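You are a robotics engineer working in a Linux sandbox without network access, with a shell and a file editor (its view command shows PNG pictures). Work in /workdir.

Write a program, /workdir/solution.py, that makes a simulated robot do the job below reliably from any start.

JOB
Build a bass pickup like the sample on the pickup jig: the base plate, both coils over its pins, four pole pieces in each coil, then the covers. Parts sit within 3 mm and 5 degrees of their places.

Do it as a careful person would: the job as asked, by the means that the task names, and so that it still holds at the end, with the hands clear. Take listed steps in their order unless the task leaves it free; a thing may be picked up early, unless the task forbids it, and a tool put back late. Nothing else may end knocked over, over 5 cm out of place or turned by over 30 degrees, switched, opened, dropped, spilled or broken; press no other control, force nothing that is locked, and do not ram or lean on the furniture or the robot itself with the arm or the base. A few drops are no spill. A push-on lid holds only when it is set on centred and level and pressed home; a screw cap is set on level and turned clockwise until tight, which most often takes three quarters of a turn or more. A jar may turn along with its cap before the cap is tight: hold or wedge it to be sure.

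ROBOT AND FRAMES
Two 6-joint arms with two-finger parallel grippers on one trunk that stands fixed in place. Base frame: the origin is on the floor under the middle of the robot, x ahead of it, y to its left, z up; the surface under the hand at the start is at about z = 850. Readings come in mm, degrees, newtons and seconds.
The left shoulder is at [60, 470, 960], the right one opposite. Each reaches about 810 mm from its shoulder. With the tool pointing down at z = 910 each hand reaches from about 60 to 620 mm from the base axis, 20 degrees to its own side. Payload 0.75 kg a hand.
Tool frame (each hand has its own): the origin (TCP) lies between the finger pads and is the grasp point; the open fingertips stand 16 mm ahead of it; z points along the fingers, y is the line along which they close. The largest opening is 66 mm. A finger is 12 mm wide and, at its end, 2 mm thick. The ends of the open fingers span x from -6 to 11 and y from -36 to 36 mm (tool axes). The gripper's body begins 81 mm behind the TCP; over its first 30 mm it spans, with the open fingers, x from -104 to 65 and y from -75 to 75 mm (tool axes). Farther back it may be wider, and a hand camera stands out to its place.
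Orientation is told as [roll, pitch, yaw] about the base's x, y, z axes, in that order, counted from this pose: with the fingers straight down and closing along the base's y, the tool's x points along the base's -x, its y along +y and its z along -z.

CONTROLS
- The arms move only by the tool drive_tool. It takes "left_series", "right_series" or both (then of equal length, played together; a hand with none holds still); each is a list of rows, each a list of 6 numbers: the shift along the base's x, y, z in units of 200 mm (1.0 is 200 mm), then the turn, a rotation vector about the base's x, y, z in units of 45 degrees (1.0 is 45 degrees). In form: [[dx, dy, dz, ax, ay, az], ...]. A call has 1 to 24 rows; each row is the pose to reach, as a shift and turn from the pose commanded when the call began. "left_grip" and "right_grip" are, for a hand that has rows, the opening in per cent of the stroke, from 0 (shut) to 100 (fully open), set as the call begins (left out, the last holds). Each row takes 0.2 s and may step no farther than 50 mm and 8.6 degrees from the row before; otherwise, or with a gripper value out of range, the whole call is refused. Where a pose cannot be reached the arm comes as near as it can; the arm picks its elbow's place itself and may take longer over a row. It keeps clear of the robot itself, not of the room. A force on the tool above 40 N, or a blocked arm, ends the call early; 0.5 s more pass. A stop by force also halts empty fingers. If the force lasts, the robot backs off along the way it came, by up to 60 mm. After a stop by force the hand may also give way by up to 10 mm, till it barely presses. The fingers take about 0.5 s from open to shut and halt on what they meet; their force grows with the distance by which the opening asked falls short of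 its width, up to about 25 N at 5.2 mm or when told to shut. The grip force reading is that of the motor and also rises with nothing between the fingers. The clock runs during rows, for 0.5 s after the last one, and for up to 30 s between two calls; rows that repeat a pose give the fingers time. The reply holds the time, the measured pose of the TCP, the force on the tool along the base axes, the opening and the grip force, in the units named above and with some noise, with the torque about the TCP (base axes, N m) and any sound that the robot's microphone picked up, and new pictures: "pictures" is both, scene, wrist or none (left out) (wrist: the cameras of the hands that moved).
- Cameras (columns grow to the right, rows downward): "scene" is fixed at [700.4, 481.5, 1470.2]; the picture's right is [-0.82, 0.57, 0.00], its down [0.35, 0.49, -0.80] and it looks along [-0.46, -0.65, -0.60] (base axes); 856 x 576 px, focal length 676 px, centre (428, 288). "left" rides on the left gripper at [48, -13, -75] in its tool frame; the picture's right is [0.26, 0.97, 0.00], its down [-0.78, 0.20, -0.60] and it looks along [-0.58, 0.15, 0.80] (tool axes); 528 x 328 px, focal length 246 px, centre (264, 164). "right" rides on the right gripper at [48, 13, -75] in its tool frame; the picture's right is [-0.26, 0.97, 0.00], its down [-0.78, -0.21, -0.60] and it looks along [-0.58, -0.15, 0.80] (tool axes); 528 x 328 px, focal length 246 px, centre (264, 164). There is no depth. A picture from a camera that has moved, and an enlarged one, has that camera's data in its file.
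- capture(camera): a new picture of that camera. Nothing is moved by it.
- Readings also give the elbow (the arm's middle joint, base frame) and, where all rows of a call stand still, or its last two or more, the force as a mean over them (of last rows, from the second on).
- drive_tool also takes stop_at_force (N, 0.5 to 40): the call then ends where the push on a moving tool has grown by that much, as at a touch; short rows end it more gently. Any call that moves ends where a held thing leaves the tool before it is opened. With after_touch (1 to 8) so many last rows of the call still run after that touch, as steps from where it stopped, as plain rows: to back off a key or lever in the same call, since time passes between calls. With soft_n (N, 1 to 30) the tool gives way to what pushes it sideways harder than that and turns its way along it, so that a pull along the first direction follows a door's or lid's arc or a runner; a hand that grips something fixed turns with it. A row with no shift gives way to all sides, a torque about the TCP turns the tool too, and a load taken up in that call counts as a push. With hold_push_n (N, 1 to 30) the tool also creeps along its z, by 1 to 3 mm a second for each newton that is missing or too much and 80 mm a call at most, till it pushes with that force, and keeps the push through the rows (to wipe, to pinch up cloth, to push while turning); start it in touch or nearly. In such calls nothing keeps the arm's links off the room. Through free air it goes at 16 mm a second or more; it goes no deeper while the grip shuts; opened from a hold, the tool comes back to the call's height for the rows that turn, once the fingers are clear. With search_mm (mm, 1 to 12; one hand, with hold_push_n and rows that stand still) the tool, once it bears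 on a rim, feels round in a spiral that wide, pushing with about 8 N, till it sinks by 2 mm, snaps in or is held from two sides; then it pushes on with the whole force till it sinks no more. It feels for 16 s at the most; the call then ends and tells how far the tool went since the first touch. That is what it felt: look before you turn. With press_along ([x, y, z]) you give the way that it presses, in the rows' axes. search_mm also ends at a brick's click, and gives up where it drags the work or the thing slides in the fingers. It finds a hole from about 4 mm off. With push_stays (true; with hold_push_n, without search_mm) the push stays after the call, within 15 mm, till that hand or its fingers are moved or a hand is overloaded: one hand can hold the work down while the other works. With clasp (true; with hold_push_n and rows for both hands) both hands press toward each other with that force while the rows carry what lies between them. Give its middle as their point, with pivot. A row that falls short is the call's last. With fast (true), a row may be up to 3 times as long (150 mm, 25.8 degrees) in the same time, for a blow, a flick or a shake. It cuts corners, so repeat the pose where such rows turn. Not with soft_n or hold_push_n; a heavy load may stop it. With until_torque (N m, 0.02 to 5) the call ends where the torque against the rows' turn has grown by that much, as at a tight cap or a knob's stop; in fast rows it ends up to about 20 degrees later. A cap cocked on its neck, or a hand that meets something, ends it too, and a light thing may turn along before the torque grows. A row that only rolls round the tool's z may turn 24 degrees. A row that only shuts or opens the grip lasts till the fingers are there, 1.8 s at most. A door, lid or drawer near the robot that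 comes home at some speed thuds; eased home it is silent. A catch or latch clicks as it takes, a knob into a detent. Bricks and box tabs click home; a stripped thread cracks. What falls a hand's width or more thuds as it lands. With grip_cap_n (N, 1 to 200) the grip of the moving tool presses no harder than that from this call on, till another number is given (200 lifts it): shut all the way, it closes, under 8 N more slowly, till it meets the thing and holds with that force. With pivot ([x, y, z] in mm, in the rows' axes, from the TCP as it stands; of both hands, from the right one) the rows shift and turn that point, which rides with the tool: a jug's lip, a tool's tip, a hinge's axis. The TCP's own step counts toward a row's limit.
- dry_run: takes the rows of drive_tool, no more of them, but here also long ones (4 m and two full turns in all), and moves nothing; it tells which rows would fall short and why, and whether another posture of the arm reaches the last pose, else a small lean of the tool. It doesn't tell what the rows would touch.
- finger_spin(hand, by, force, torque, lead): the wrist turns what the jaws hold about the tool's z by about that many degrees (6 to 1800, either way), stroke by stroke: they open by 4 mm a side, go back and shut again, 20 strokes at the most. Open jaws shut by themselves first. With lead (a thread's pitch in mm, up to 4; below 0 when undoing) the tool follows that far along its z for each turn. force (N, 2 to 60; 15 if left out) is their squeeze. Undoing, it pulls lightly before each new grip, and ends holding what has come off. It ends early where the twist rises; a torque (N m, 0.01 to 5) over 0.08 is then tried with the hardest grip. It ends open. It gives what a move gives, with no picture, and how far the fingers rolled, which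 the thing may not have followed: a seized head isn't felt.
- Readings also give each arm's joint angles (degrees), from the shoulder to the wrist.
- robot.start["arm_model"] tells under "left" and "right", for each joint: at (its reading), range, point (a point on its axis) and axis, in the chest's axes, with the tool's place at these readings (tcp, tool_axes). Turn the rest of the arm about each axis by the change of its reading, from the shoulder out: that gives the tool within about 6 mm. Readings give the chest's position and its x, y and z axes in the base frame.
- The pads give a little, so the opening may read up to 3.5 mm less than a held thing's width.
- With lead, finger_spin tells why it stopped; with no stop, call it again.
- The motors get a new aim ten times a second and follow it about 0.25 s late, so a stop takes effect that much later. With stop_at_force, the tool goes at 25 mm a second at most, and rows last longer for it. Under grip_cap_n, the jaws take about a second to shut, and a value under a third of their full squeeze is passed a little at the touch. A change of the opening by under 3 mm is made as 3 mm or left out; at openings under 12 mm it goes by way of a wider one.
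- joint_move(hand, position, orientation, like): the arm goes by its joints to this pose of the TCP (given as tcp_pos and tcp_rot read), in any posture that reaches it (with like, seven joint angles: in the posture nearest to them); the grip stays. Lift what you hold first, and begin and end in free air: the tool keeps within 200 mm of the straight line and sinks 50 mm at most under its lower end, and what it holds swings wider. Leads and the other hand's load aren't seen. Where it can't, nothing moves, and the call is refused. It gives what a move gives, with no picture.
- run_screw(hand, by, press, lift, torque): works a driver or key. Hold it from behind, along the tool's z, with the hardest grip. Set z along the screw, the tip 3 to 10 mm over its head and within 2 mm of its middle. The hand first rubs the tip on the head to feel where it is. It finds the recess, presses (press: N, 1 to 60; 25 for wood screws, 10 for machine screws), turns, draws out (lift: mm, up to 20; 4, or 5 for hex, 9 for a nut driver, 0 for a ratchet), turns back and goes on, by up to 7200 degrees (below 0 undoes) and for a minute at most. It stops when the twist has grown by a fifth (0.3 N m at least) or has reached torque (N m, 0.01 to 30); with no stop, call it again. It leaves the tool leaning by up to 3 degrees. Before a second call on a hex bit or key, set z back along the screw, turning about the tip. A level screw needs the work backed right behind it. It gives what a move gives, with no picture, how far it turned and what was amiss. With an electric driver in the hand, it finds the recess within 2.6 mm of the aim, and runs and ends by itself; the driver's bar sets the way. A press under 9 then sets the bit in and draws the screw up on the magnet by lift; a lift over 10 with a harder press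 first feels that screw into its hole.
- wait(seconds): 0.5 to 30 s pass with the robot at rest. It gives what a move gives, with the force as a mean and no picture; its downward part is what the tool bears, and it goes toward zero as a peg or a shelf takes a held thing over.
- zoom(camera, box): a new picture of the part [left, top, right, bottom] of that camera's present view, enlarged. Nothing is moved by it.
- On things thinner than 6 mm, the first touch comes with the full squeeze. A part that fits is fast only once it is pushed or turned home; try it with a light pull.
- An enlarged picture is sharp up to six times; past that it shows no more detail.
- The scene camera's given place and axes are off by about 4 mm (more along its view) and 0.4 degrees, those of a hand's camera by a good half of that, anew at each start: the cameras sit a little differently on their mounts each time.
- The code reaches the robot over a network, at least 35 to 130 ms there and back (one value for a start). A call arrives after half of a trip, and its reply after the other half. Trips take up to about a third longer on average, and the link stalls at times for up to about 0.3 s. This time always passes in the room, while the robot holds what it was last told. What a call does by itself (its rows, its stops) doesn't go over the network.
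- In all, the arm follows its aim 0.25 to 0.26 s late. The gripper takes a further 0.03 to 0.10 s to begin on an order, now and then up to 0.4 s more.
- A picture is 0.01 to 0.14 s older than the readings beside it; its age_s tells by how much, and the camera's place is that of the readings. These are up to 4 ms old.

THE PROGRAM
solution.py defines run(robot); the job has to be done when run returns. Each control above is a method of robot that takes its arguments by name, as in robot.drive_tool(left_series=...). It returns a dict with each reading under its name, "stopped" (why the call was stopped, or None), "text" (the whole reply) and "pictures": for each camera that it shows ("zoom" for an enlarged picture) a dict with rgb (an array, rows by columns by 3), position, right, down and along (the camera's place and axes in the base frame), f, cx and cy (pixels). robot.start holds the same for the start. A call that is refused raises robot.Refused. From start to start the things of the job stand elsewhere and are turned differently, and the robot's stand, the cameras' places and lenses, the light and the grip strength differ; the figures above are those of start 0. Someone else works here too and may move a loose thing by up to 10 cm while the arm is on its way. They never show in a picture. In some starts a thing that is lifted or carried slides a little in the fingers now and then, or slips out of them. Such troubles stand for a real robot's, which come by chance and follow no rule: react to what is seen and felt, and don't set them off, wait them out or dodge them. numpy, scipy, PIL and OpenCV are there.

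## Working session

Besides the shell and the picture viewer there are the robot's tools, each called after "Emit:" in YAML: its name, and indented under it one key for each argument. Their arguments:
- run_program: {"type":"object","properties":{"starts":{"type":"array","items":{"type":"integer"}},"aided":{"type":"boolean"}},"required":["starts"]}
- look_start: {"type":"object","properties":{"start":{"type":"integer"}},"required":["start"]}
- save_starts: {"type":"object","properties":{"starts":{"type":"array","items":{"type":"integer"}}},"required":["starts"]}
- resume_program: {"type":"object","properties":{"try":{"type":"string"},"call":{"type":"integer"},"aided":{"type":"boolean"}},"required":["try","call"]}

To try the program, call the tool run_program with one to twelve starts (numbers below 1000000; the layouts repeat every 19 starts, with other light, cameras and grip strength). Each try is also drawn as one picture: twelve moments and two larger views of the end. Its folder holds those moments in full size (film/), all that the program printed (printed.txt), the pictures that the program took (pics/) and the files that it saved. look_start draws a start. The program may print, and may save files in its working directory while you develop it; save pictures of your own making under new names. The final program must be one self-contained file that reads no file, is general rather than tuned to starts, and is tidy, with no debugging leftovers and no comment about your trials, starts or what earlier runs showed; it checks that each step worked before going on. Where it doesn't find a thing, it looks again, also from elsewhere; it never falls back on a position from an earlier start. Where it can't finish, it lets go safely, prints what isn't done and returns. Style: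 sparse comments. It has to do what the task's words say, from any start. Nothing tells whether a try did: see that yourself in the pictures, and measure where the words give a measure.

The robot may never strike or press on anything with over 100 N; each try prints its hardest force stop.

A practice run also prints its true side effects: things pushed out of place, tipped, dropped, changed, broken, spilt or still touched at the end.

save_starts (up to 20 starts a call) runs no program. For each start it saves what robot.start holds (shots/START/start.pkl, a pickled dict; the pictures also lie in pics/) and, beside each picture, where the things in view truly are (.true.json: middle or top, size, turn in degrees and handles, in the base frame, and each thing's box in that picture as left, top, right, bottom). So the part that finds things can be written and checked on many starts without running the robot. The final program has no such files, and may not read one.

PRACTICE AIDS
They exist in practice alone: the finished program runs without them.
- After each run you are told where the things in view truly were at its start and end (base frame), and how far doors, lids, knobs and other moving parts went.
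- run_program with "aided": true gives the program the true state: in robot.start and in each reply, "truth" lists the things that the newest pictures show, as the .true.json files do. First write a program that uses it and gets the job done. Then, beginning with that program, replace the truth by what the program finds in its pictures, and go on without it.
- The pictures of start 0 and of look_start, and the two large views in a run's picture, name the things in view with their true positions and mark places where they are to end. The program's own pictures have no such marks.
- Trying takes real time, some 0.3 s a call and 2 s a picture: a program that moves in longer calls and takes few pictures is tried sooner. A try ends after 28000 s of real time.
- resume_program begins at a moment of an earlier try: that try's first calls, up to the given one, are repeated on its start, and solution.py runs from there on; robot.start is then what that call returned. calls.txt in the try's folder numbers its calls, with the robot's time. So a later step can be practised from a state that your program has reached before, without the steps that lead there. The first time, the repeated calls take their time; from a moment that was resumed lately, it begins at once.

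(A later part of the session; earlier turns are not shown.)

```bash
cd /workdir/src; wc -l *.py; cat a_geom.py b_vis.py
```

```text
  165 a_geom.py
  215 b_vis.py
  159 c_world.py
  124 d_find.py
  240 e_arm.py
  326 f_job.py
   80 z_dbg.py
 1309 total
"""Builds a bass pickup on its jig: base plate, two coils, eight pole pieces, two covers.

Known shapes are fitted to the edges in the pictures. One Kalman filter holds the poses of the
things together with the errors of the arms and cameras, so each look also calibrates the robot.
Lengths are in mm and angles in radians.
"""
import itertools

import cv2
import numpy as np
from numpy.linalg import inv, norm
from scipy import fft
from scipy.spatial.transform import Rotation

DEG = np.pi / 180
TABLE = 850.0
UP = np.array([0.0, 0.0, 1.0])


class Mishap(Exception):
    """A step did not work out."""


# ---------------------------------------------------------------- poses

def pose(R=None, p=(0, 0, 0)):
    T = np.eye(4)
    T[:3, 3] = p
    if R is not None:
        T[:3, :3] = R
    return T


def turn(v):
    return Rotation.from_rotvec(v).as_matrix()


def flat(x, y, z, yaw=0.0):
    return pose(turn(UP * yaw), (x, y, z))


def raised(T, dz):
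    return pose(p=UP * dz) @ T


def apply(T, X):
    return np.asarray(X, float) @ T[:3, :3].T + T[:3, 3]


def twist(x):
    return pose(turn(x[3:]), x[:3])


def untwist(T):
    return np.r_[T[:3, 3], Rotation.from_matrix(T[:3, :3]).as_rotvec()]


def adjoint(T):
    R = T[:3, :3]
    return np.block([[R, np.cross(T[:3, 3], R.T).T], [np.zeros((3, 3)), R]])


def yaw_of(T):
    return np.arctan2(T[1, 0], T[0, 0])


def unit(v):
    return np.asarray(v, float) / (norm(v) + 1e-12)


def spread(*sigmas):
    """Covariance of a twist from three lengths and three angles in degrees."""
    return np.diag(np.square(np.array(sigmas) * [1, 1, 1, DEG, DEG, DEG]))


# ---------------------------------------------------------------- shapes
# An edge is a row of point, tangent and the normal of a face that has to be in view.
# Each shape has its origin in the middle of its underside and its length along x.

def line(a, b, n, face=UP):
    a, b = np.array(a, float), np.array(b, float)
    s = (np.arange(n)[:, None] + 0.75) / (n + 0.5)
    return np.hstack([a + s * (b - a), np.tile(np.r_[unit(b - a), face], (n, 1))])


def arc(x, y, z, r, n, middle=0.0, width=2 * np.pi, face=UP):
    a = middle + width * ((np.arange(n) + 0.5) / n - 0.5)
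    out = np.stack([np.cos(a), np.sin(a), 0 * a], 1)
    return np.hstack([out * r + [x, y, z], np.cross(UP, out), np.tile(face, (n, 1))])


class Shape:
    def __init__(self, boxes, circles=(), step=2.5):
        """boxes: x, y, length, width, bottom, top; circles: x, y, z, radius, points."""
        edges = [arc(*c) for c in circles]
        for x, y, length, width, bottom, top in boxes:
            corners = np.array([(-1, -1), (1, -1), (1, 1), (-1, 1)]) * [length / 2, width / 2] + [x, y]
            for a, b in zip(corners, np.roll(corners, -1, 0)):
                n = int(norm(b - a) / step)
                edges += [line([*a, top], [*b, top], n),
                          line([*a, bottom], [*b, bottom], n // 2, np.cross(unit([*(b - a), 0]), UP))]
        self.rows = np.vstack(edges)
        self.low = np.array([(x - l / 2, y - w / 2, z) for x, y, l, w, z, _ in boxes])
        self.high = np.array([(x + l / 2, y + w / 2, z) for x, y, l, w, _, z in boxes])
        self.size = self.high.max(0) * [2, 2, 1]
        self.corners = np.array(list(itertools.product((-0.5, 0.5), (-0.5, 0.5), (0, 1)))) * self.size
        sideways = np.c_[np.cross(self.rows[:, 3:6], UP)[:, :2] * 0.6, np.full(len(self.rows), -0.1)]
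        inner = [self.distance(self.rows[:, :3] + sideways * [s, s, 1]) < 0 for s in (1, -1)]
        on_circle = np.arange(len(self.rows)) < sum(c[4] for c in circles)
        self.rows = self.rows[on_circle | ~(inner[0] & inner[1]) | (self.rows[:, 8] < 0.5)]

    def distance(self, X):
        outside = np.maximum(self.low - X[:, None], X[:, None] - self.high)
        return (norm(np.maximum(outside, 0), axis=2) + np.minimum(outside.max(2), 0)).min(1)

    def edges(self, eye):
        return self.rows

    def hides(self, eye, X):
        rays = (X - eye)[:, None] + 1e-9
        a, b = (self.low + 0.3 - eye) / rays, (self.high - 0.3 - eye) / rays
        enter, leave = np.minimum(a, b).max(2), np.maximum(a, b).min(2)
        return ((enter < leave) & (enter < 1) & (leave > 0)).any(1)


class Rod(Shape):
    """A chamfered cylinder, whose outline depends on where it is seen from."""

    def __init__(self, radius, length, chamfer):
        super().__init__([(0, 0, 2 * radius, 2 * radius, 0, length)])
        self.radius, self.length, self.chamfer = radius, length, chamfer

    def edges(self, eye):
        r, c = self.radius, self.chamfer
        near, far, out = (self.length, 0, 1) if eye[2] > self.length / 2 else (0, self.length, -1)
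        face, toward = unit(eye), np.arctan2(eye[1], eye[0])
        side = r * np.array([-np.sin(toward), np.cos(toward)])
        steep = abs(eye[2] - near) / norm(eye - UP * near)
        rows = [line([*s, near - out * c], [*s, far + out * c], 12, face) for s in (side, -side)]
        rows.append(arc(0, 0, far + out * c, r, 8, toward, 2.6, face))
        if steep > 0.3:
            rows.append(arc(0, 0, near, r - c, 20, face=face))
        rows.append(arc(0, 0, near - out * c, r, 12, toward, 2 * np.pi if steep > 0.8 else 3.4, face))
        return np.vstack(rows)


SIDES = (1, -1)
BORES = (-18, -6, 6, 18)
SOCKETS = [(x, y) for x in (-60, -20, 20, 60) for y in (-20, 20)]
SOCKET_FLOOR = 8.0
SHAPES = {
    'jig': Shape([(0, 0, 190, 85, 0, 12)] + [(40.2 * s, -17 * s, 80, 22, 12, 20) for s in SIDES],
                 [c for s in SIDES for c in ((73 * s, 26 * s, 12, 4, 10), (73 * s, -17 * s, 27.2, 2, 8))], 4.5),
    'plate': Shape([(37.2 * s, -17 * s, 86, 34, 0, 3) for s in SIDES] + [(0, 0, 32, 20, 0, 3)],
                   [(73 * s, -17 * s, 3, 2.65, 12) for s in SIDES], 3.5),
    'rest': Shape([(0, 0, 150, 60, 0, 13)], step=4),
    'holder': Shape([(0, 0, 160, 70, 0, 14)], [(x, y, 14, 4.75, 10) for x, y in SOCKETS], 4.5),
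    'coil': Shape([(0, 0, 62, 24, 0, 14)],
                  [(x, 0, 14, 4.35, 16) for x in BORES] + [(27 * s, 0, 14, 1.85, 8) for s in SIDES]),
    'cover': Shape([(0, 0, 68, 30, 0, 16.3)], [(x, 0, 16.3, 4.8, 16) for x in BORES]),
    'pole': Rod(4.0, 19.0, 0.9),
    'sample': Shape([(0, 0, 170, 75, 0, 8), (0, 39.5, 100, 3, 0, 55)] + [(37.2 * s, -17 * s, 86, 34, 8, 11) for s in SIDES]
                    + [(30 * s, -17 * s, 68, 30, 11, 27.3) for s in SIDES],
                    [(30 * s + x, -17 * s, 27.3, 4.8, 14) for s in SIDES for x in BORES], 3.5),
}


# ---------------------------------------------------------------- pictures

class Picture:
    def __init__(self, rgb, f, centre, source, mask=None):
        self.rgb, self.f, self.centre, self.source = rgb, float(f), np.array(centre, float), source
        self.size = np.array(rgb.shape[1::-1])
        self.mask = np.zeros(rgb.shape[:2], bool) if mask is None else mask
        self.cache = {}

    @classmethod
    def of(cls, shot, source):
        return cls(np.asarray(shot['rgb'], np.uint8), shot['f'], (shot['cx'] - 0.5, shot['cy'] - 0.5), source)

    def pixels(self, X):
        return X[..., :2] * (self.f / np.maximum(X[..., 2:], 1.0)) + self.centre.astype(X.dtype)

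    def shows(self, uv, margin=3):
        ok = ((uv > margin) & (uv < self.size - 1 - margin)).all(-1)
        ok[ok] = ~self.mask[uv[ok][:, 1].astype(int), uv[ok][:, 0].astype(int)]
        return ok

    def around(self, uv, margin):
        a = np.clip(uv.min(0) - margin, 0, self.size - 16).astype(int)
        b = np.clip(uv.max(0) + margin, a + 16, self.size).astype(int)
        window = np.s_[a[1]:b[1], a[0]:b[0]]
        return Picture(self.rgb[window], self.f, self.centre - a, self.source, self.mask[window])

    def soft(self, sigma):
        if sigma not in self.cache:
            self.cache[sigma] = cv2.GaussianBlur(self.rgb.astype(np.float32), (0, 0), sigma)
        return self.cache[sigma]

    def grain(self, sigma):
        """Edge directions as cosine and sine of the doubled angle, scaled by local prominence."""
        sigma = 1.25 ** round(np.log(max(sigma, 0.8)) / np.log(1.25))
        if ('grain', sigma) not in self.cache:
            gx, gy = (cv2.Sobel(self.soft(sigma), cv2.CV_32F, *d) * (sigma / 8) for d in ((1, 0), (0, 1)))
            energy = (gx * gx + gy * gy).sum(2) * ~self.mask
            weight = ~self.mask / (energy + cv2.GaussianBlur(energy, (0, 0), 3 * sigma) + 3)
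            both = [(gy * gy - gx * gx).sum(2) * weight, -2 * (gx * gy).sum(2) * weight]
            self.cache['grain', sigma] = np.dstack(both).astype(np.float32)
        return self.cache['grain', sigma]

    def project(self, M, edges):
        """Camera points, pixels and pixel tangents of edges at the pose M in the camera's frame."""
        X = apply(M, edges[:, :3])
        uv = self.pixels(X)
        along = self.pixels(X + 0.1 * edges[:, 3:6] @ M[:3, :3].T) - uv
        return X, uv, along / (norm(along, axis=1, keepdims=True) + 1e-9)

    def agreement(self, uv, along, sigma):
        """For each row of pixel sets, how well edges with the given tangents show there."""
        doubled = np.stack([along[:, 0] ** 2 - along[:, 1] ** 2, 2 * along[:, 0] * along[:, 1]], 1)
        return sample(self.grain(sigma), uv).reshape(len(uv), -1) @ doubled.ravel() / len(along)

    def nearest_edges(self, uv, along, radius):
        """Offsets along the normals to the most likely edge; NaN where there is none."""
        normal = along[:, ::-1] * [1, -1]
        steps = np.arange(-radius - 1, radius + 2)
        grid = uv[:, None] + steps[:, None] * normal[:, None]
        image = self.soft(0.8 if radius < 7 else 1.4)
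        profile = sum(sample(image, grid + k * along[:, None]) for k in (-1.5, 0, 1.5))
        slope = norm(profile[:, 2:] - profile[:, :-2], axis=2) / 6
        slope *= sample((~self.mask).astype(np.float32), grid)[:, 1:-1] > 0.99
        a, b, c = slope[:, :-2], slope[:, 1:-1], slope[:, 2:]
        peaks = b * ((b >= a) & (b > c) & (b > 2) & (a * c > 0))
        best = np.argmax(np.sqrt(peaks) * np.exp(-(steps[2:-2] / radius) ** 2), 1)
        at = np.arange(len(uv)), best
        offset = steps[2:-2][best] + 0.5 * (a[at] - c[at]) / np.minimum(a[at] - 2 * b[at] + c[at], -1e-6)
        return np.where(peaks[at] > 0, offset, np.nan), normal


def sample(image, uv):
    return cv2.remap(image, uv.astype(np.float32), None, cv2.INTER_LINEAR)


def pixel_jacobian(picture, M, edges, X, normal):
    a = picture.f / X[:, 2:] * np.c_[normal, -(normal * X[:, :2]).sum(1) / X[:, 2]] @ M[:3, :3]
    return np.c_[a, np.cross(edges[:, :3], a)]


class Fit:
    """A pose in a camera's frame, with the quadratic form of what the edges say about it."""

    def __init__(self, M, quality=0.0, seen=0, H=None, b=None):
        self.M, self.quality, self.seen, self.H, self.b = M, quality, seen, H, b


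def refine(picture, M, prior, S, outline, radius):
    """Pulls the edges onto the picture, from M, under the prior pose with covariance S."""
    stiffness = inv(S)
    for reach in np.geomspace(max(radius, 3), 3, 4).round().astype(int):
        edges = outline(M)
        _, uv, along = picture.project(M, edges)
        keep = picture.shows(uv)
        if keep.sum() < 12:
            return Fit(M)
        edges, uv, along = edges[keep], uv[keep], along[keep]
        offset, normal = picture.nearest_edges(uv, along, reach)
        found = np.isfinite(offset)
        target = uv + np.nan_to_num(offset)[:, None] * normal
        for scale in (0.5, 0.3, 0.22, 0.22):
            X = apply(M, edges[:, :3])
            miss = ((target - picture.pixels(X)) * normal).sum(1)
            J = pixel_jacobian(picture, M, edges, X, normal)
            weight = found / (1 + (miss / (scale * reach)) ** 2) ** 2 * (4 / reach) ** 2
            H, b = J.T @ (J * weight[:, None]), J.T @ (weight * miss)
            step = np.linalg.solve(H + stiffness, b - stiffness @ untwist(inv(prior) @ M))
            M = M @ twist(step)
    _, uv, along = picture.project(M, edges)
    quality = picture.agreement(uv[None], along, 0.12 * picture.f / norm(M[:3, 3]))[0]
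    return Fit(M, quality, len(edges), H, b - H @ step)


def locate(picture, prior, S, outline, step):
    """Tries many poses drawn from the prior on blurred edges and refines the best few."""
    edges = outline(prior)
    if len(edges) < 12:
        return Fit(prior)
    X, uv, along = picture.project(prior, edges)
    step *= picture.f / norm(X.mean(0))
    root = np.linalg.cholesky(S)
    J = pixel_jacobian(picture, prior, edges, X, along[:, ::-1] * [1, -1]) @ root
    widths = np.linalg.svd(J, compute_uv=False) / np.sqrt(len(edges))
    picture = picture.around(uv, 20 + 6 * norm(widths))
    if widths[0] < 0.5 * step:
        return refine(picture, prior, prior, S, outline, 3 + 4 * widths[0])
    count = int(min(30000, 60 * np.prod(np.maximum(1, 2 * widths / step))))
    draws = np.random.default_rng(0).normal(0, 1.25, (count, 6))
    draws[0] = 0
    few = np.linspace(0, len(edges) - 1, min(len(edges), 110)).astype(int)
    X, moves = X[few].astype(np.float32), (draws @ root.T).astype(np.float32)
    levers = np.stack([np.broadcast_to(e, (len(few), 3)) for e in np.eye(3)]
                      + [np.cross(e, edges[few, :3]) for e in np.eye(3)]) @ prior[:3, :3].T
    levers = levers.reshape(6, -1).astype(np.float32)
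    scores = np.concatenate([
        picture.agreement(picture.pixels(X + (part @ levers).reshape(len(part), -1, 3)), along[few], 0.8 * step)
        for part in np.array_split(moves, 1 + count // 4000)]) - 0.002 * (draws ** 2).sum(1)
    fits = []
    for _ in range(1 + min(6, count // 300)):
        best = np.argmax(scores)
        fit = refine(picture, prior @ twist(moves[best].astype(float)), prior, S, outline, 2.5 * step)
        miss = np.linalg.solve(root, untwist(inv(prior) @ fit.M))
        fits.append((fit.quality * min(1, fit.seen / (0.6 * max(picture.shows(picture.project(prior, edges)[1]).sum(), 1)))
                     - 0.002 * miss @ miss, len(fits), fit))
        scores[norm((draws - draws[best]) @ np.linalg.qr(J)[1].T, axis=1) < 0.8 * step * np.sqrt(len(edges))] = -9
    return max(fits)[2]


def peaks(scores, count, gap):
    """Row and column of the highest separate peaks."""
    scores, found = scores.copy(), []
    for _ in range(count):
        row, column = np.unravel_index(np.argmax(scores), scores.shape)
        found.append((row, column))
        cv2.circle(scores, (int(column), int(row)), gap, -9, -1)
    return found


def ground_grid(area, z, step):
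    x, y = np.meshgrid(np.arange(area[0], area[1], step), np.arange(area[2], area[3], step))
    return np.dstack([x, y, np.full(x.shape, z)])


def scan_tops(picture, camera, shape, base, area, count):
    """Likely poses of a flat-topped shape, from its top edges in a view from above."""
    rows = shape.rows[shape.rows[:, 8] > 0.5]
    heights, tally = np.unique(rows[:, 2], return_counts=True)
    rows = rows[rows[:, 2] == heights[np.argmax(tally)]]
    step = 1.4 if shape.size[0] < 100 else 2.5
    grid = ground_grid(area, base + rows[0, 2], step)
    X = apply(inv(camera), grid)
    uv = picture.pixels(X)
    blur = round(max(0.8, 0.4 * step * picture.f / np.median(norm(X, axis=2))), 1)
    above = Picture(sample(picture.soft(blur), uv), 1, (0, 0), None, ~picture.shows(uv, 8))
    half = int(norm(shape.size[:2]) / 2 / step) + 2
    padded = [fft.next_fast_len(n + half) for n in grid.shape[:2]]
    spectrum = fft.fft2(above.grain(0.8).view(np.complex64)[..., 0], padded)
    best, best_yaw = np.full(grid.shape[:2], -9, np.float32), np.zeros(grid.shape[:2])
    for yaw in np.arange(0, np.pi, 1.6 / half):
        u, v = (rows[:, :3] @ turn(UP * yaw).T / step)[:, :2].round().astype(int).T
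        kernel = np.zeros(padded, np.complex64)
        np.add.at(kernel, (-v, -u), np.exp(-2j * (np.arctan2(rows[:, 4], rows[:, 3]) + yaw)) / len(rows))
        score = fft.ifft2(spectrum * fft.fft2(kernel)).real[:grid.shape[0], :grid.shape[1]]
        best_yaw[score > best] = yaw
        best = np.maximum(best, score)
    return [flat(*grid[at][:2], base, best_yaw[at]) for at in peaks(best, count, int(20 / step))]


def scan_rods(picture, camera, stances, area, count):
    """Likely poses of a pole piece in any of the stances, which are poses above the base's origin."""
    view, shape = inv(camera), SHAPES['pole']
    grid = ground_grid(area, 0.0, 1.0)
    best, best_stance = np.full(grid.shape[:2], -9, np.float32), np.zeros(grid.shape[:2], int)
    for row, column in itertools.product(range(0, grid.shape[0], 60), range(0, grid.shape[1], 60)):
        window = np.s_[row:row + 60, column:column + 60]
        shifts = grid[window].reshape(-1, 3)
        middle = shifts.mean(0)
        moves = ((shifts - middle) @ camera[:3, :3]).astype(np.float32)[:, None]
        for k, stance in enumerate(stances):
            M = view @ pose(p=middle) @ stance
            edges = shape.edges(inv(M)[:3, 3])
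            flank = np.abs(edges[:, 5]) > 0.9
            X, uv, along = picture.project(M, edges)
            if X[0, 2] < 40 or (uv < -200).any() or (uv > picture.size + 200).any():
                break
            flanks, ends = (np.maximum(0, picture.agreement(picture.pixels(X[part].astype(np.float32) + moves),
                                                            along[part], 0.5 * picture.f / X[0, 2]))
                            for part in (np.flatnonzero(flank)[1::3], np.flatnonzero(~flank)[::2]))
            score = (np.sqrt(flanks) * ends).reshape(best[window].shape)
            best_stance[window][score > best[window]] = k
            best[window] = np.maximum(best[window], score)
    return [pose(p=grid[at]) @ stances[best_stance[at]] for at in peaks(best, count, 7)]
```

```bash
cd /workdir/src; cat c_world.py d_find.py
```

```text
# ---------------------------------------------------------------- what is known

LOOK_NOISE = spread(0.08, 0.08, 0.1, 0.08, 0.08, 0.06)


class Thing:
    def __init__(self, kind, T):
        self.kind, self.shape, self.T = kind, SHAPES[kind], T
        self.slot = None
        self.placed = False

    @property
    def middle(self):
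        return apply(self.T, UP * self.shape.size[2] / 2)

    def nudge(self, step):
        self.T = self.T @ twist(step)

    def distance(self, X):
        return self.shape.distance(apply(inv(self.T), X))


class World:
    """The filter. Its members are things and cameras, each with a slot of error states."""

    def __init__(self):
        self.P = np.zeros((0, 0))
        self.members = []

    @property
    def things(self):
        return [m for m in self.members if isinstance(m, Thing)]

    def of_kind(self, kind):
        return [t for t in self.things if t.kind == kind]

    def add(self, member, cov):
        member.slot = np.arange(len(self.P), len(self.P) + len(cov))
        self.P = np.pad(self.P, (0, len(cov)))
        self.members.append(member)
        self.loosen(member, cov)
        return member

    def remove(self, member):
        if member in self.members:
            self.members.remove(member)
            keep = np.delete(np.arange(len(self.P)), member.slot)
            self.P = self.P[np.ix_(keep, keep)]
            for other in self.members:
                other.slot = np.searchsorted(keep, other.slot)

    def loosen(self, member, cov):
        self.P[np.ix_(member.slot, member.slot)] += cov

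    def outline(self, thing, camera, M):
        """The edges of a thing that the camera can see when the thing has the pose M in its frame."""
        eye = inv(M)[:3, 3]
        edges = thing.shape.edges(eye)
        rays = eye - edges[:, :3]
        edges = edges[(rays * edges[:, 6:9]).sum(1) > 0.15 * norm(rays, axis=1)]
        T = thing.T if camera is None else camera @ M
        for other in self.things if camera is not None else []:
            if other is not thing and norm(other.T[:3, 3] - T[:3, 3]) < 200:
                into = inv(other.T) @ thing.T
                edges = edges[~other.shape.hides(apply(inv(other.T), camera[:3, 3]), apply(into, edges[:, :3]))]
        return edges if thing.kind == 'pole' else edges[~thing.shape.hides(eye, edges[:, :3])]

    def predict(self, source, thing):
        camera, moves = source.camera()
        J = np.zeros((6, len(self.P)))
        J[:, source.slot] = -adjoint(inv(thing.T)) @ moves
        J[:, thing.slot] = np.eye(6)
        return camera, inv(camera) @ thing.T, J

    def match(self, picture, thing, slack=0.0):
        """Looks for a thing where it is expected, with the given further uncertainty."""
        camera, M, J = self.predict(picture.source, thing)
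        S = J @ self.P @ J.T + LOOK_NOISE + slack
        fit = locate(picture, M, S, lambda at: self.outline(thing, camera, at), 0.5 if thing.kind == 'pole' else 1.0)
        miss = untwist(inv(M) @ fit.M)
        fit.surprise = miss @ np.linalg.solve(S - slack, miss)
        return fit

    def update(self, source, thing, fit):
        total = np.zeros(len(self.P))
        for _ in range(3):
            _, M, J = self.predict(source, thing)
            PJ = self.P @ J.T
            damp = inv(np.eye(6) + fit.H @ (J @ PJ + LOOK_NOISE))
            step = PJ @ damp @ (fit.b - fit.H @ (untwist(inv(fit.M) @ M) - J @ total)) - total
            total += step
            for member in self.members:
                member.nudge(step[member.slot])
        self.P -= PJ @ damp @ fit.H @ PJ.T
        self.P = (self.P + self.P.T) / 2

    def see(self, picture, thing, slack=0.0):
        """Matches a thing and learns from it. With slack, the thing may have moved by that much."""
        fit = self.match(picture, thing)
        if np.any(slack) and not (convincing(thing, fit, 1.25) and fit.surprise < 30):
            wider = self.match(picture, thing, slack)
            if wider.quality > fit.quality + 0.02 or fit.surprise >= 30:
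                if convincing(thing, wider):
                    self.loosen(thing, slack)
                fit, fit.surprise = wider, 0.0
        if not convincing(thing, fit) or fit.surprise > 60:
            return False
        self.update(picture.source, thing, fit)
        return True

    def clearance(self, X, ignore=()):
        gaps = [t.distance(X).min() for t in self.things
                if t not in ignore and norm(t.T[:2, 3] - X[0, :2]) < 260]
        return min(gaps, default=99.0)


def convincing(thing, fit, margin=1.0):
    return fit.seen >= (20 if thing.kind == 'pole' else 35) and fit.quality > 0.3 * margin


def camera_of(shot):
    u, _, vt = np.linalg.svd(np.stack([shot['right'], shot['down'], shot['along']], 1))
    return pose(u @ vt, shot['position'])


class Scene:
    """The fixed camera."""

    def __init__(self, robot, world):
        self.robot, self.T = robot, camera_of(robot.start['pictures']['scene'])
        world.add(self, spread(4, 4, 9, 0.4, 0.4, 0.4))

    def camera(self):
        return self.T, adjoint(self.T)

    def nudge(self, step):
        self.T = self.T @ twist(step)

    def panorama(self, area, scale=3):
        """The whole view, made sharp by enlarged pictures where it shows the area."""
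        whole = Picture.of(self.robot.capture(camera='scene')['pictures']['scene'], self)
        rgb = cv2.resize(whole.rgb, None, fx=scale, fy=scale, interpolation=cv2.INTER_CUBIC).astype(np.float32)
        centre = (whole.centre + 0.5) * scale - 0.5
        wanted = whole.pixels(apply(inv(self.T), ground_grid(area, TABLE + 10, 15)).reshape(-1, 3))
        tile = whole.size // scale
        for cell in itertools.product(range(scale), repeat=2):
            corner = tile * cell
            if ((wanted > corner) & (wanted < corner + tile)).all(1).any():
                box = [int(v) for v in (*corner, *(corner + tile))]
                part = Picture.of(self.robot.zoom(camera='scene', box=box)['pictures']['zoom'], self)
                ratio = scale * whole.f / part.f
                shift = centre - ratio * part.centre - corner * scale
                window = np.s_[box[1] * scale:box[3] * scale, box[0] * scale:box[2] * scale]
                sharp = cv2.warpAffine(part.rgb.astype(np.float32), np.c_[np.eye(2) * ratio, shift],
                                       rgb[window].shape[1::-1], borderMode=cv2.BORDER_REPLICATE)
                rgb[window] = sharp + cv2.GaussianBlur(rgb[window] - sharp, (0, 0), 10)
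        return Picture(np.clip(rgb, 0, 255).astype(np.uint8), whole.f * scale, centre, self)


# ---------------------------------------------------------------- finding things

COUNTS = {'jig': 1, 'sample': 1, 'holder': 1, 'plate': 1, 'rest': 1, 'cover': 2, 'coil': 2, 'pole': 8}
BENCH = (180, 700, -660, 440)
RESTING = spread(0.001, 0.001, 0.15, 0.08, 0.08, 0.001)
ANYWHERE = spread(30, 30, 0, 0, 0, 20)
LYING = [flat(0, 0, TABLE + 4, yaw) @ pose(turn([0, np.pi / 2, 0])) @ pose(p=-9.5 * UP)
         for yaw in np.arange(0, np.pi, np.pi / 12)]


def unexplained(world, picture):
    """The picture with the edges of the known things masked."""
    camera, mask = picture.source.camera()[0], picture.mask.astype(np.uint8)
    for thing in world.things:
        M = inv(camera) @ thing.T
        edges = world.outline(thing, camera, M)
        if len(edges) and M[2, 3] > 30:
            scale = picture.f / M[2, 3]
            X, uv, along = picture.project(M, edges)
            if thing.kind in ('jig', 'holder', 'rest', 'plate'):
                for a, b in zip(uv - 2.4 * scale * along, uv + 2.4 * scale * along):
                    cv2.line(mask, tuple(np.int32(a).tolist()), tuple(np.int32(b).tolist()), 1, int(1.5 * scale) + 1)
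            else:
                corners = picture.pixels(apply(M, thing.shape.corners))
                cv2.fillConvexPoly(mask, cv2.convexHull(np.int32(corners)), 1)
    return Picture(picture.rgb, picture.f, picture.centre, picture.source, mask > 0)


def supported(world, T, kind, eye):
    """The pose moved along the line of sight until the thing rests on whatever is under it."""
    top = apply(T, UP * SHAPES[kind].size[2] * 0.7)
    low = apply(T, SHAPES[kind].corners)[:, 2].min()
    for dz in np.arange(45.0, 0.0, -1.0) + TABLE - low:
        shift = (eye - top) * dz / (eye[2] - top[2])
        foot = np.r_[(apply(T, UP * SHAPES[kind].size[2] / 2) + shift)[:2], low + dz - 0.5][None]
        if any(t.distance(foot)[0] < 0 for t in world.things if t.kind in ('jig', 'holder', 'rest', 'plate')):
            return pose(p=shift) @ T
    return pose(p=(eye - top) * (TABLE - low) / (eye[2] - top[2])) @ T


def pole_likeness(world, picture, thing, fit):
    """High only where the end, both flanks and the foot all show, and the end is the lighter part."""
    edges = world.outline(thing, picture.source.camera()[0], fit.M)
    _, uv, along = picture.project(fit.M, edges)
    eye = inv(fit.M)[:3, 3]
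    near = np.abs(edges[:, 2] - (19 if eye[2] > 9.5 else 0)) < 1
    flank = np.abs(edges[:, 5]) > 0.9
    left = edges[:, :2] @ [-eye[1], eye[0]] > 0
    parts = [near & ~flank & left, near & ~flank & ~left, flank & left, flank & ~left, ~near & ~flank]
    close = picture.around(uv, 25)
    shift = close.centre - picture.centre
    scores = [close.agreement(uv[None, p] + shift, along[p], 0.2 * picture.f / fit.M[2, 3])[0]
              for p in parts if p.sum() >= 4]
    if len(scores) < 4:
        return 0.0
    likeness = np.mean(np.sqrt(np.maximum(scores, 0))) ** 2
    if abs(thing.T[2, 2]) > 0.7:
        body = np.r_[unit(eye[:2]) * 4, 0]
        points = apply(fit.M, [UP * 19, body + UP * 14, body + UP * 10])
        end, *flanks = sample(close.soft(1.0), close.pixels(points)[None])[0].min(1)
        likeness += 0.3 * np.clip((end - np.mean(flanks)) / (end + 10) - 0.15, -0.6, 0.15)
    return likeness


def candidates(world, fresh, kind, area, lying):
    camera = fresh.source.camera()[0]
    if kind == 'rest':
        return [raised(t.T, TABLE - t.T[2, 3]) for t in world.of_kind('plate') if t.T[2, 3] > TABLE + 8]
    if kind == 'sample':
        return [T @ flat(0, 0, 0, yaw) for T in scan_tops(fresh, camera, SHAPES[kind], TABLE, area, 6) for yaw in (0, np.pi)]
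    if kind == 'plate':
        found = scan_tops(fresh, camera, SHAPES[kind], TABLE + 13, area, 2)
        return found + [supported(world, T, kind, camera[:3, 3]) for T in found]
    if kind != 'pole':
        found = scan_tops(fresh, camera, SHAPES[kind], TABLE, area, 3 * COUNTS[kind])
        return [supported(world, T, kind, camera[:3, 3]) for T in found] if kind in ('coil', 'cover') else found
    found = [supported(world, T, kind, camera[:3, 3])
             for T in scan_rods(fresh, camera, LYING if lying else [flat(0, 0, TABLE)], area, 30)]
    for holder, (x, y) in itertools.product(world.of_kind('holder'), SOCKETS):
        socket = holder.T @ flat(x, y, SOCKET_FLOOR)
        if lying:
            found += [socket @ flat(0, 0, 1.7, yaw) @ pose(turn([0, 27 * DEG, 0]), (-1.2, 0, 0))
                      for yaw in np.arange(0, 2 * np.pi, np.pi / 6)]
        else:
            found.append(socket)
    return found


def detect(world, picture, kind, area=BENCH, lying=False, least=0.4, avoid=()):
    """Adds the things of a kind that are still missing, as far as the picture shows them."""
    if len(world.of_kind(kind)) >= COUNTS[kind]:
        return
    guess = spread(1.5, 1.5, 0, 0, 0, 2) if kind != 'pole' else spread(0.8, 0.8, 0, 0, 0, 0)
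    if kind == 'rest':
        guess = spread(4, 4, 0, 0, 0, 2)
    if lying:
        guess = spread(1, 1, 1, 5, 5, 0)
    fresh, camera = unexplained(world, picture), picture.source.camera()[0]
    ranked = []
    for T in candidates(world, fresh, kind, area, lying):
        thing, M = Thing(kind, T), inv(camera) @ T
        depth = np.r_[inv(M)[:3, 3], 0, 0, 0] * 0.008
        fit = locate(fresh if kind == 'pole' else picture, M, guess + np.outer(depth, depth) + spread(0.1, 0.1, 0.1, 0.4, 0.4, 0.1),
                     lambda at: world.outline(thing, camera, at), 0.5 if kind == 'pole' else 1.0)
        if fit.H is not None and not any(norm(thing.middle - spot) < 8 for spot in avoid):
            merit = fit.quality
            if kind == 'pole':
                merit = pole_likeness(world, fresh, thing, fit) + 0.08 * (not lying and in_holder(world, thing))
            ranked.append((-merit, len(ranked), thing, fit))
    for merit, _, thing, fit in sorted(ranked):
        core = thing.middle + (apply(thing.T, thing.shape.corners) - thing.middle) * 0.5
        crowded = world.clearance(np.vstack([thing.middle, core]), world.of_kind('holder') if kind == 'pole' else ()) < 0.5
        ray = unit(thing.middle - camera[:3, 3])
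        double = any(norm(np.cross(ray, other.middle - thing.middle)) < 10 for other in world.of_kind(kind))
        if -merit > least and not crowded and not double and len(world.of_kind(kind)) < COUNTS[kind]:
            world.add(thing, RESTING + guess + (guess if lying else ANYWHERE if kind != 'pole' else 900 * guess))
            world.update(picture.source, thing, fit)
            thing.merit = -merit


def in_holder(world, thing):
    return any(holder.distance(thing.T[None, :3, 3])[0] < -2 for holder in world.of_kind('holder'))
```

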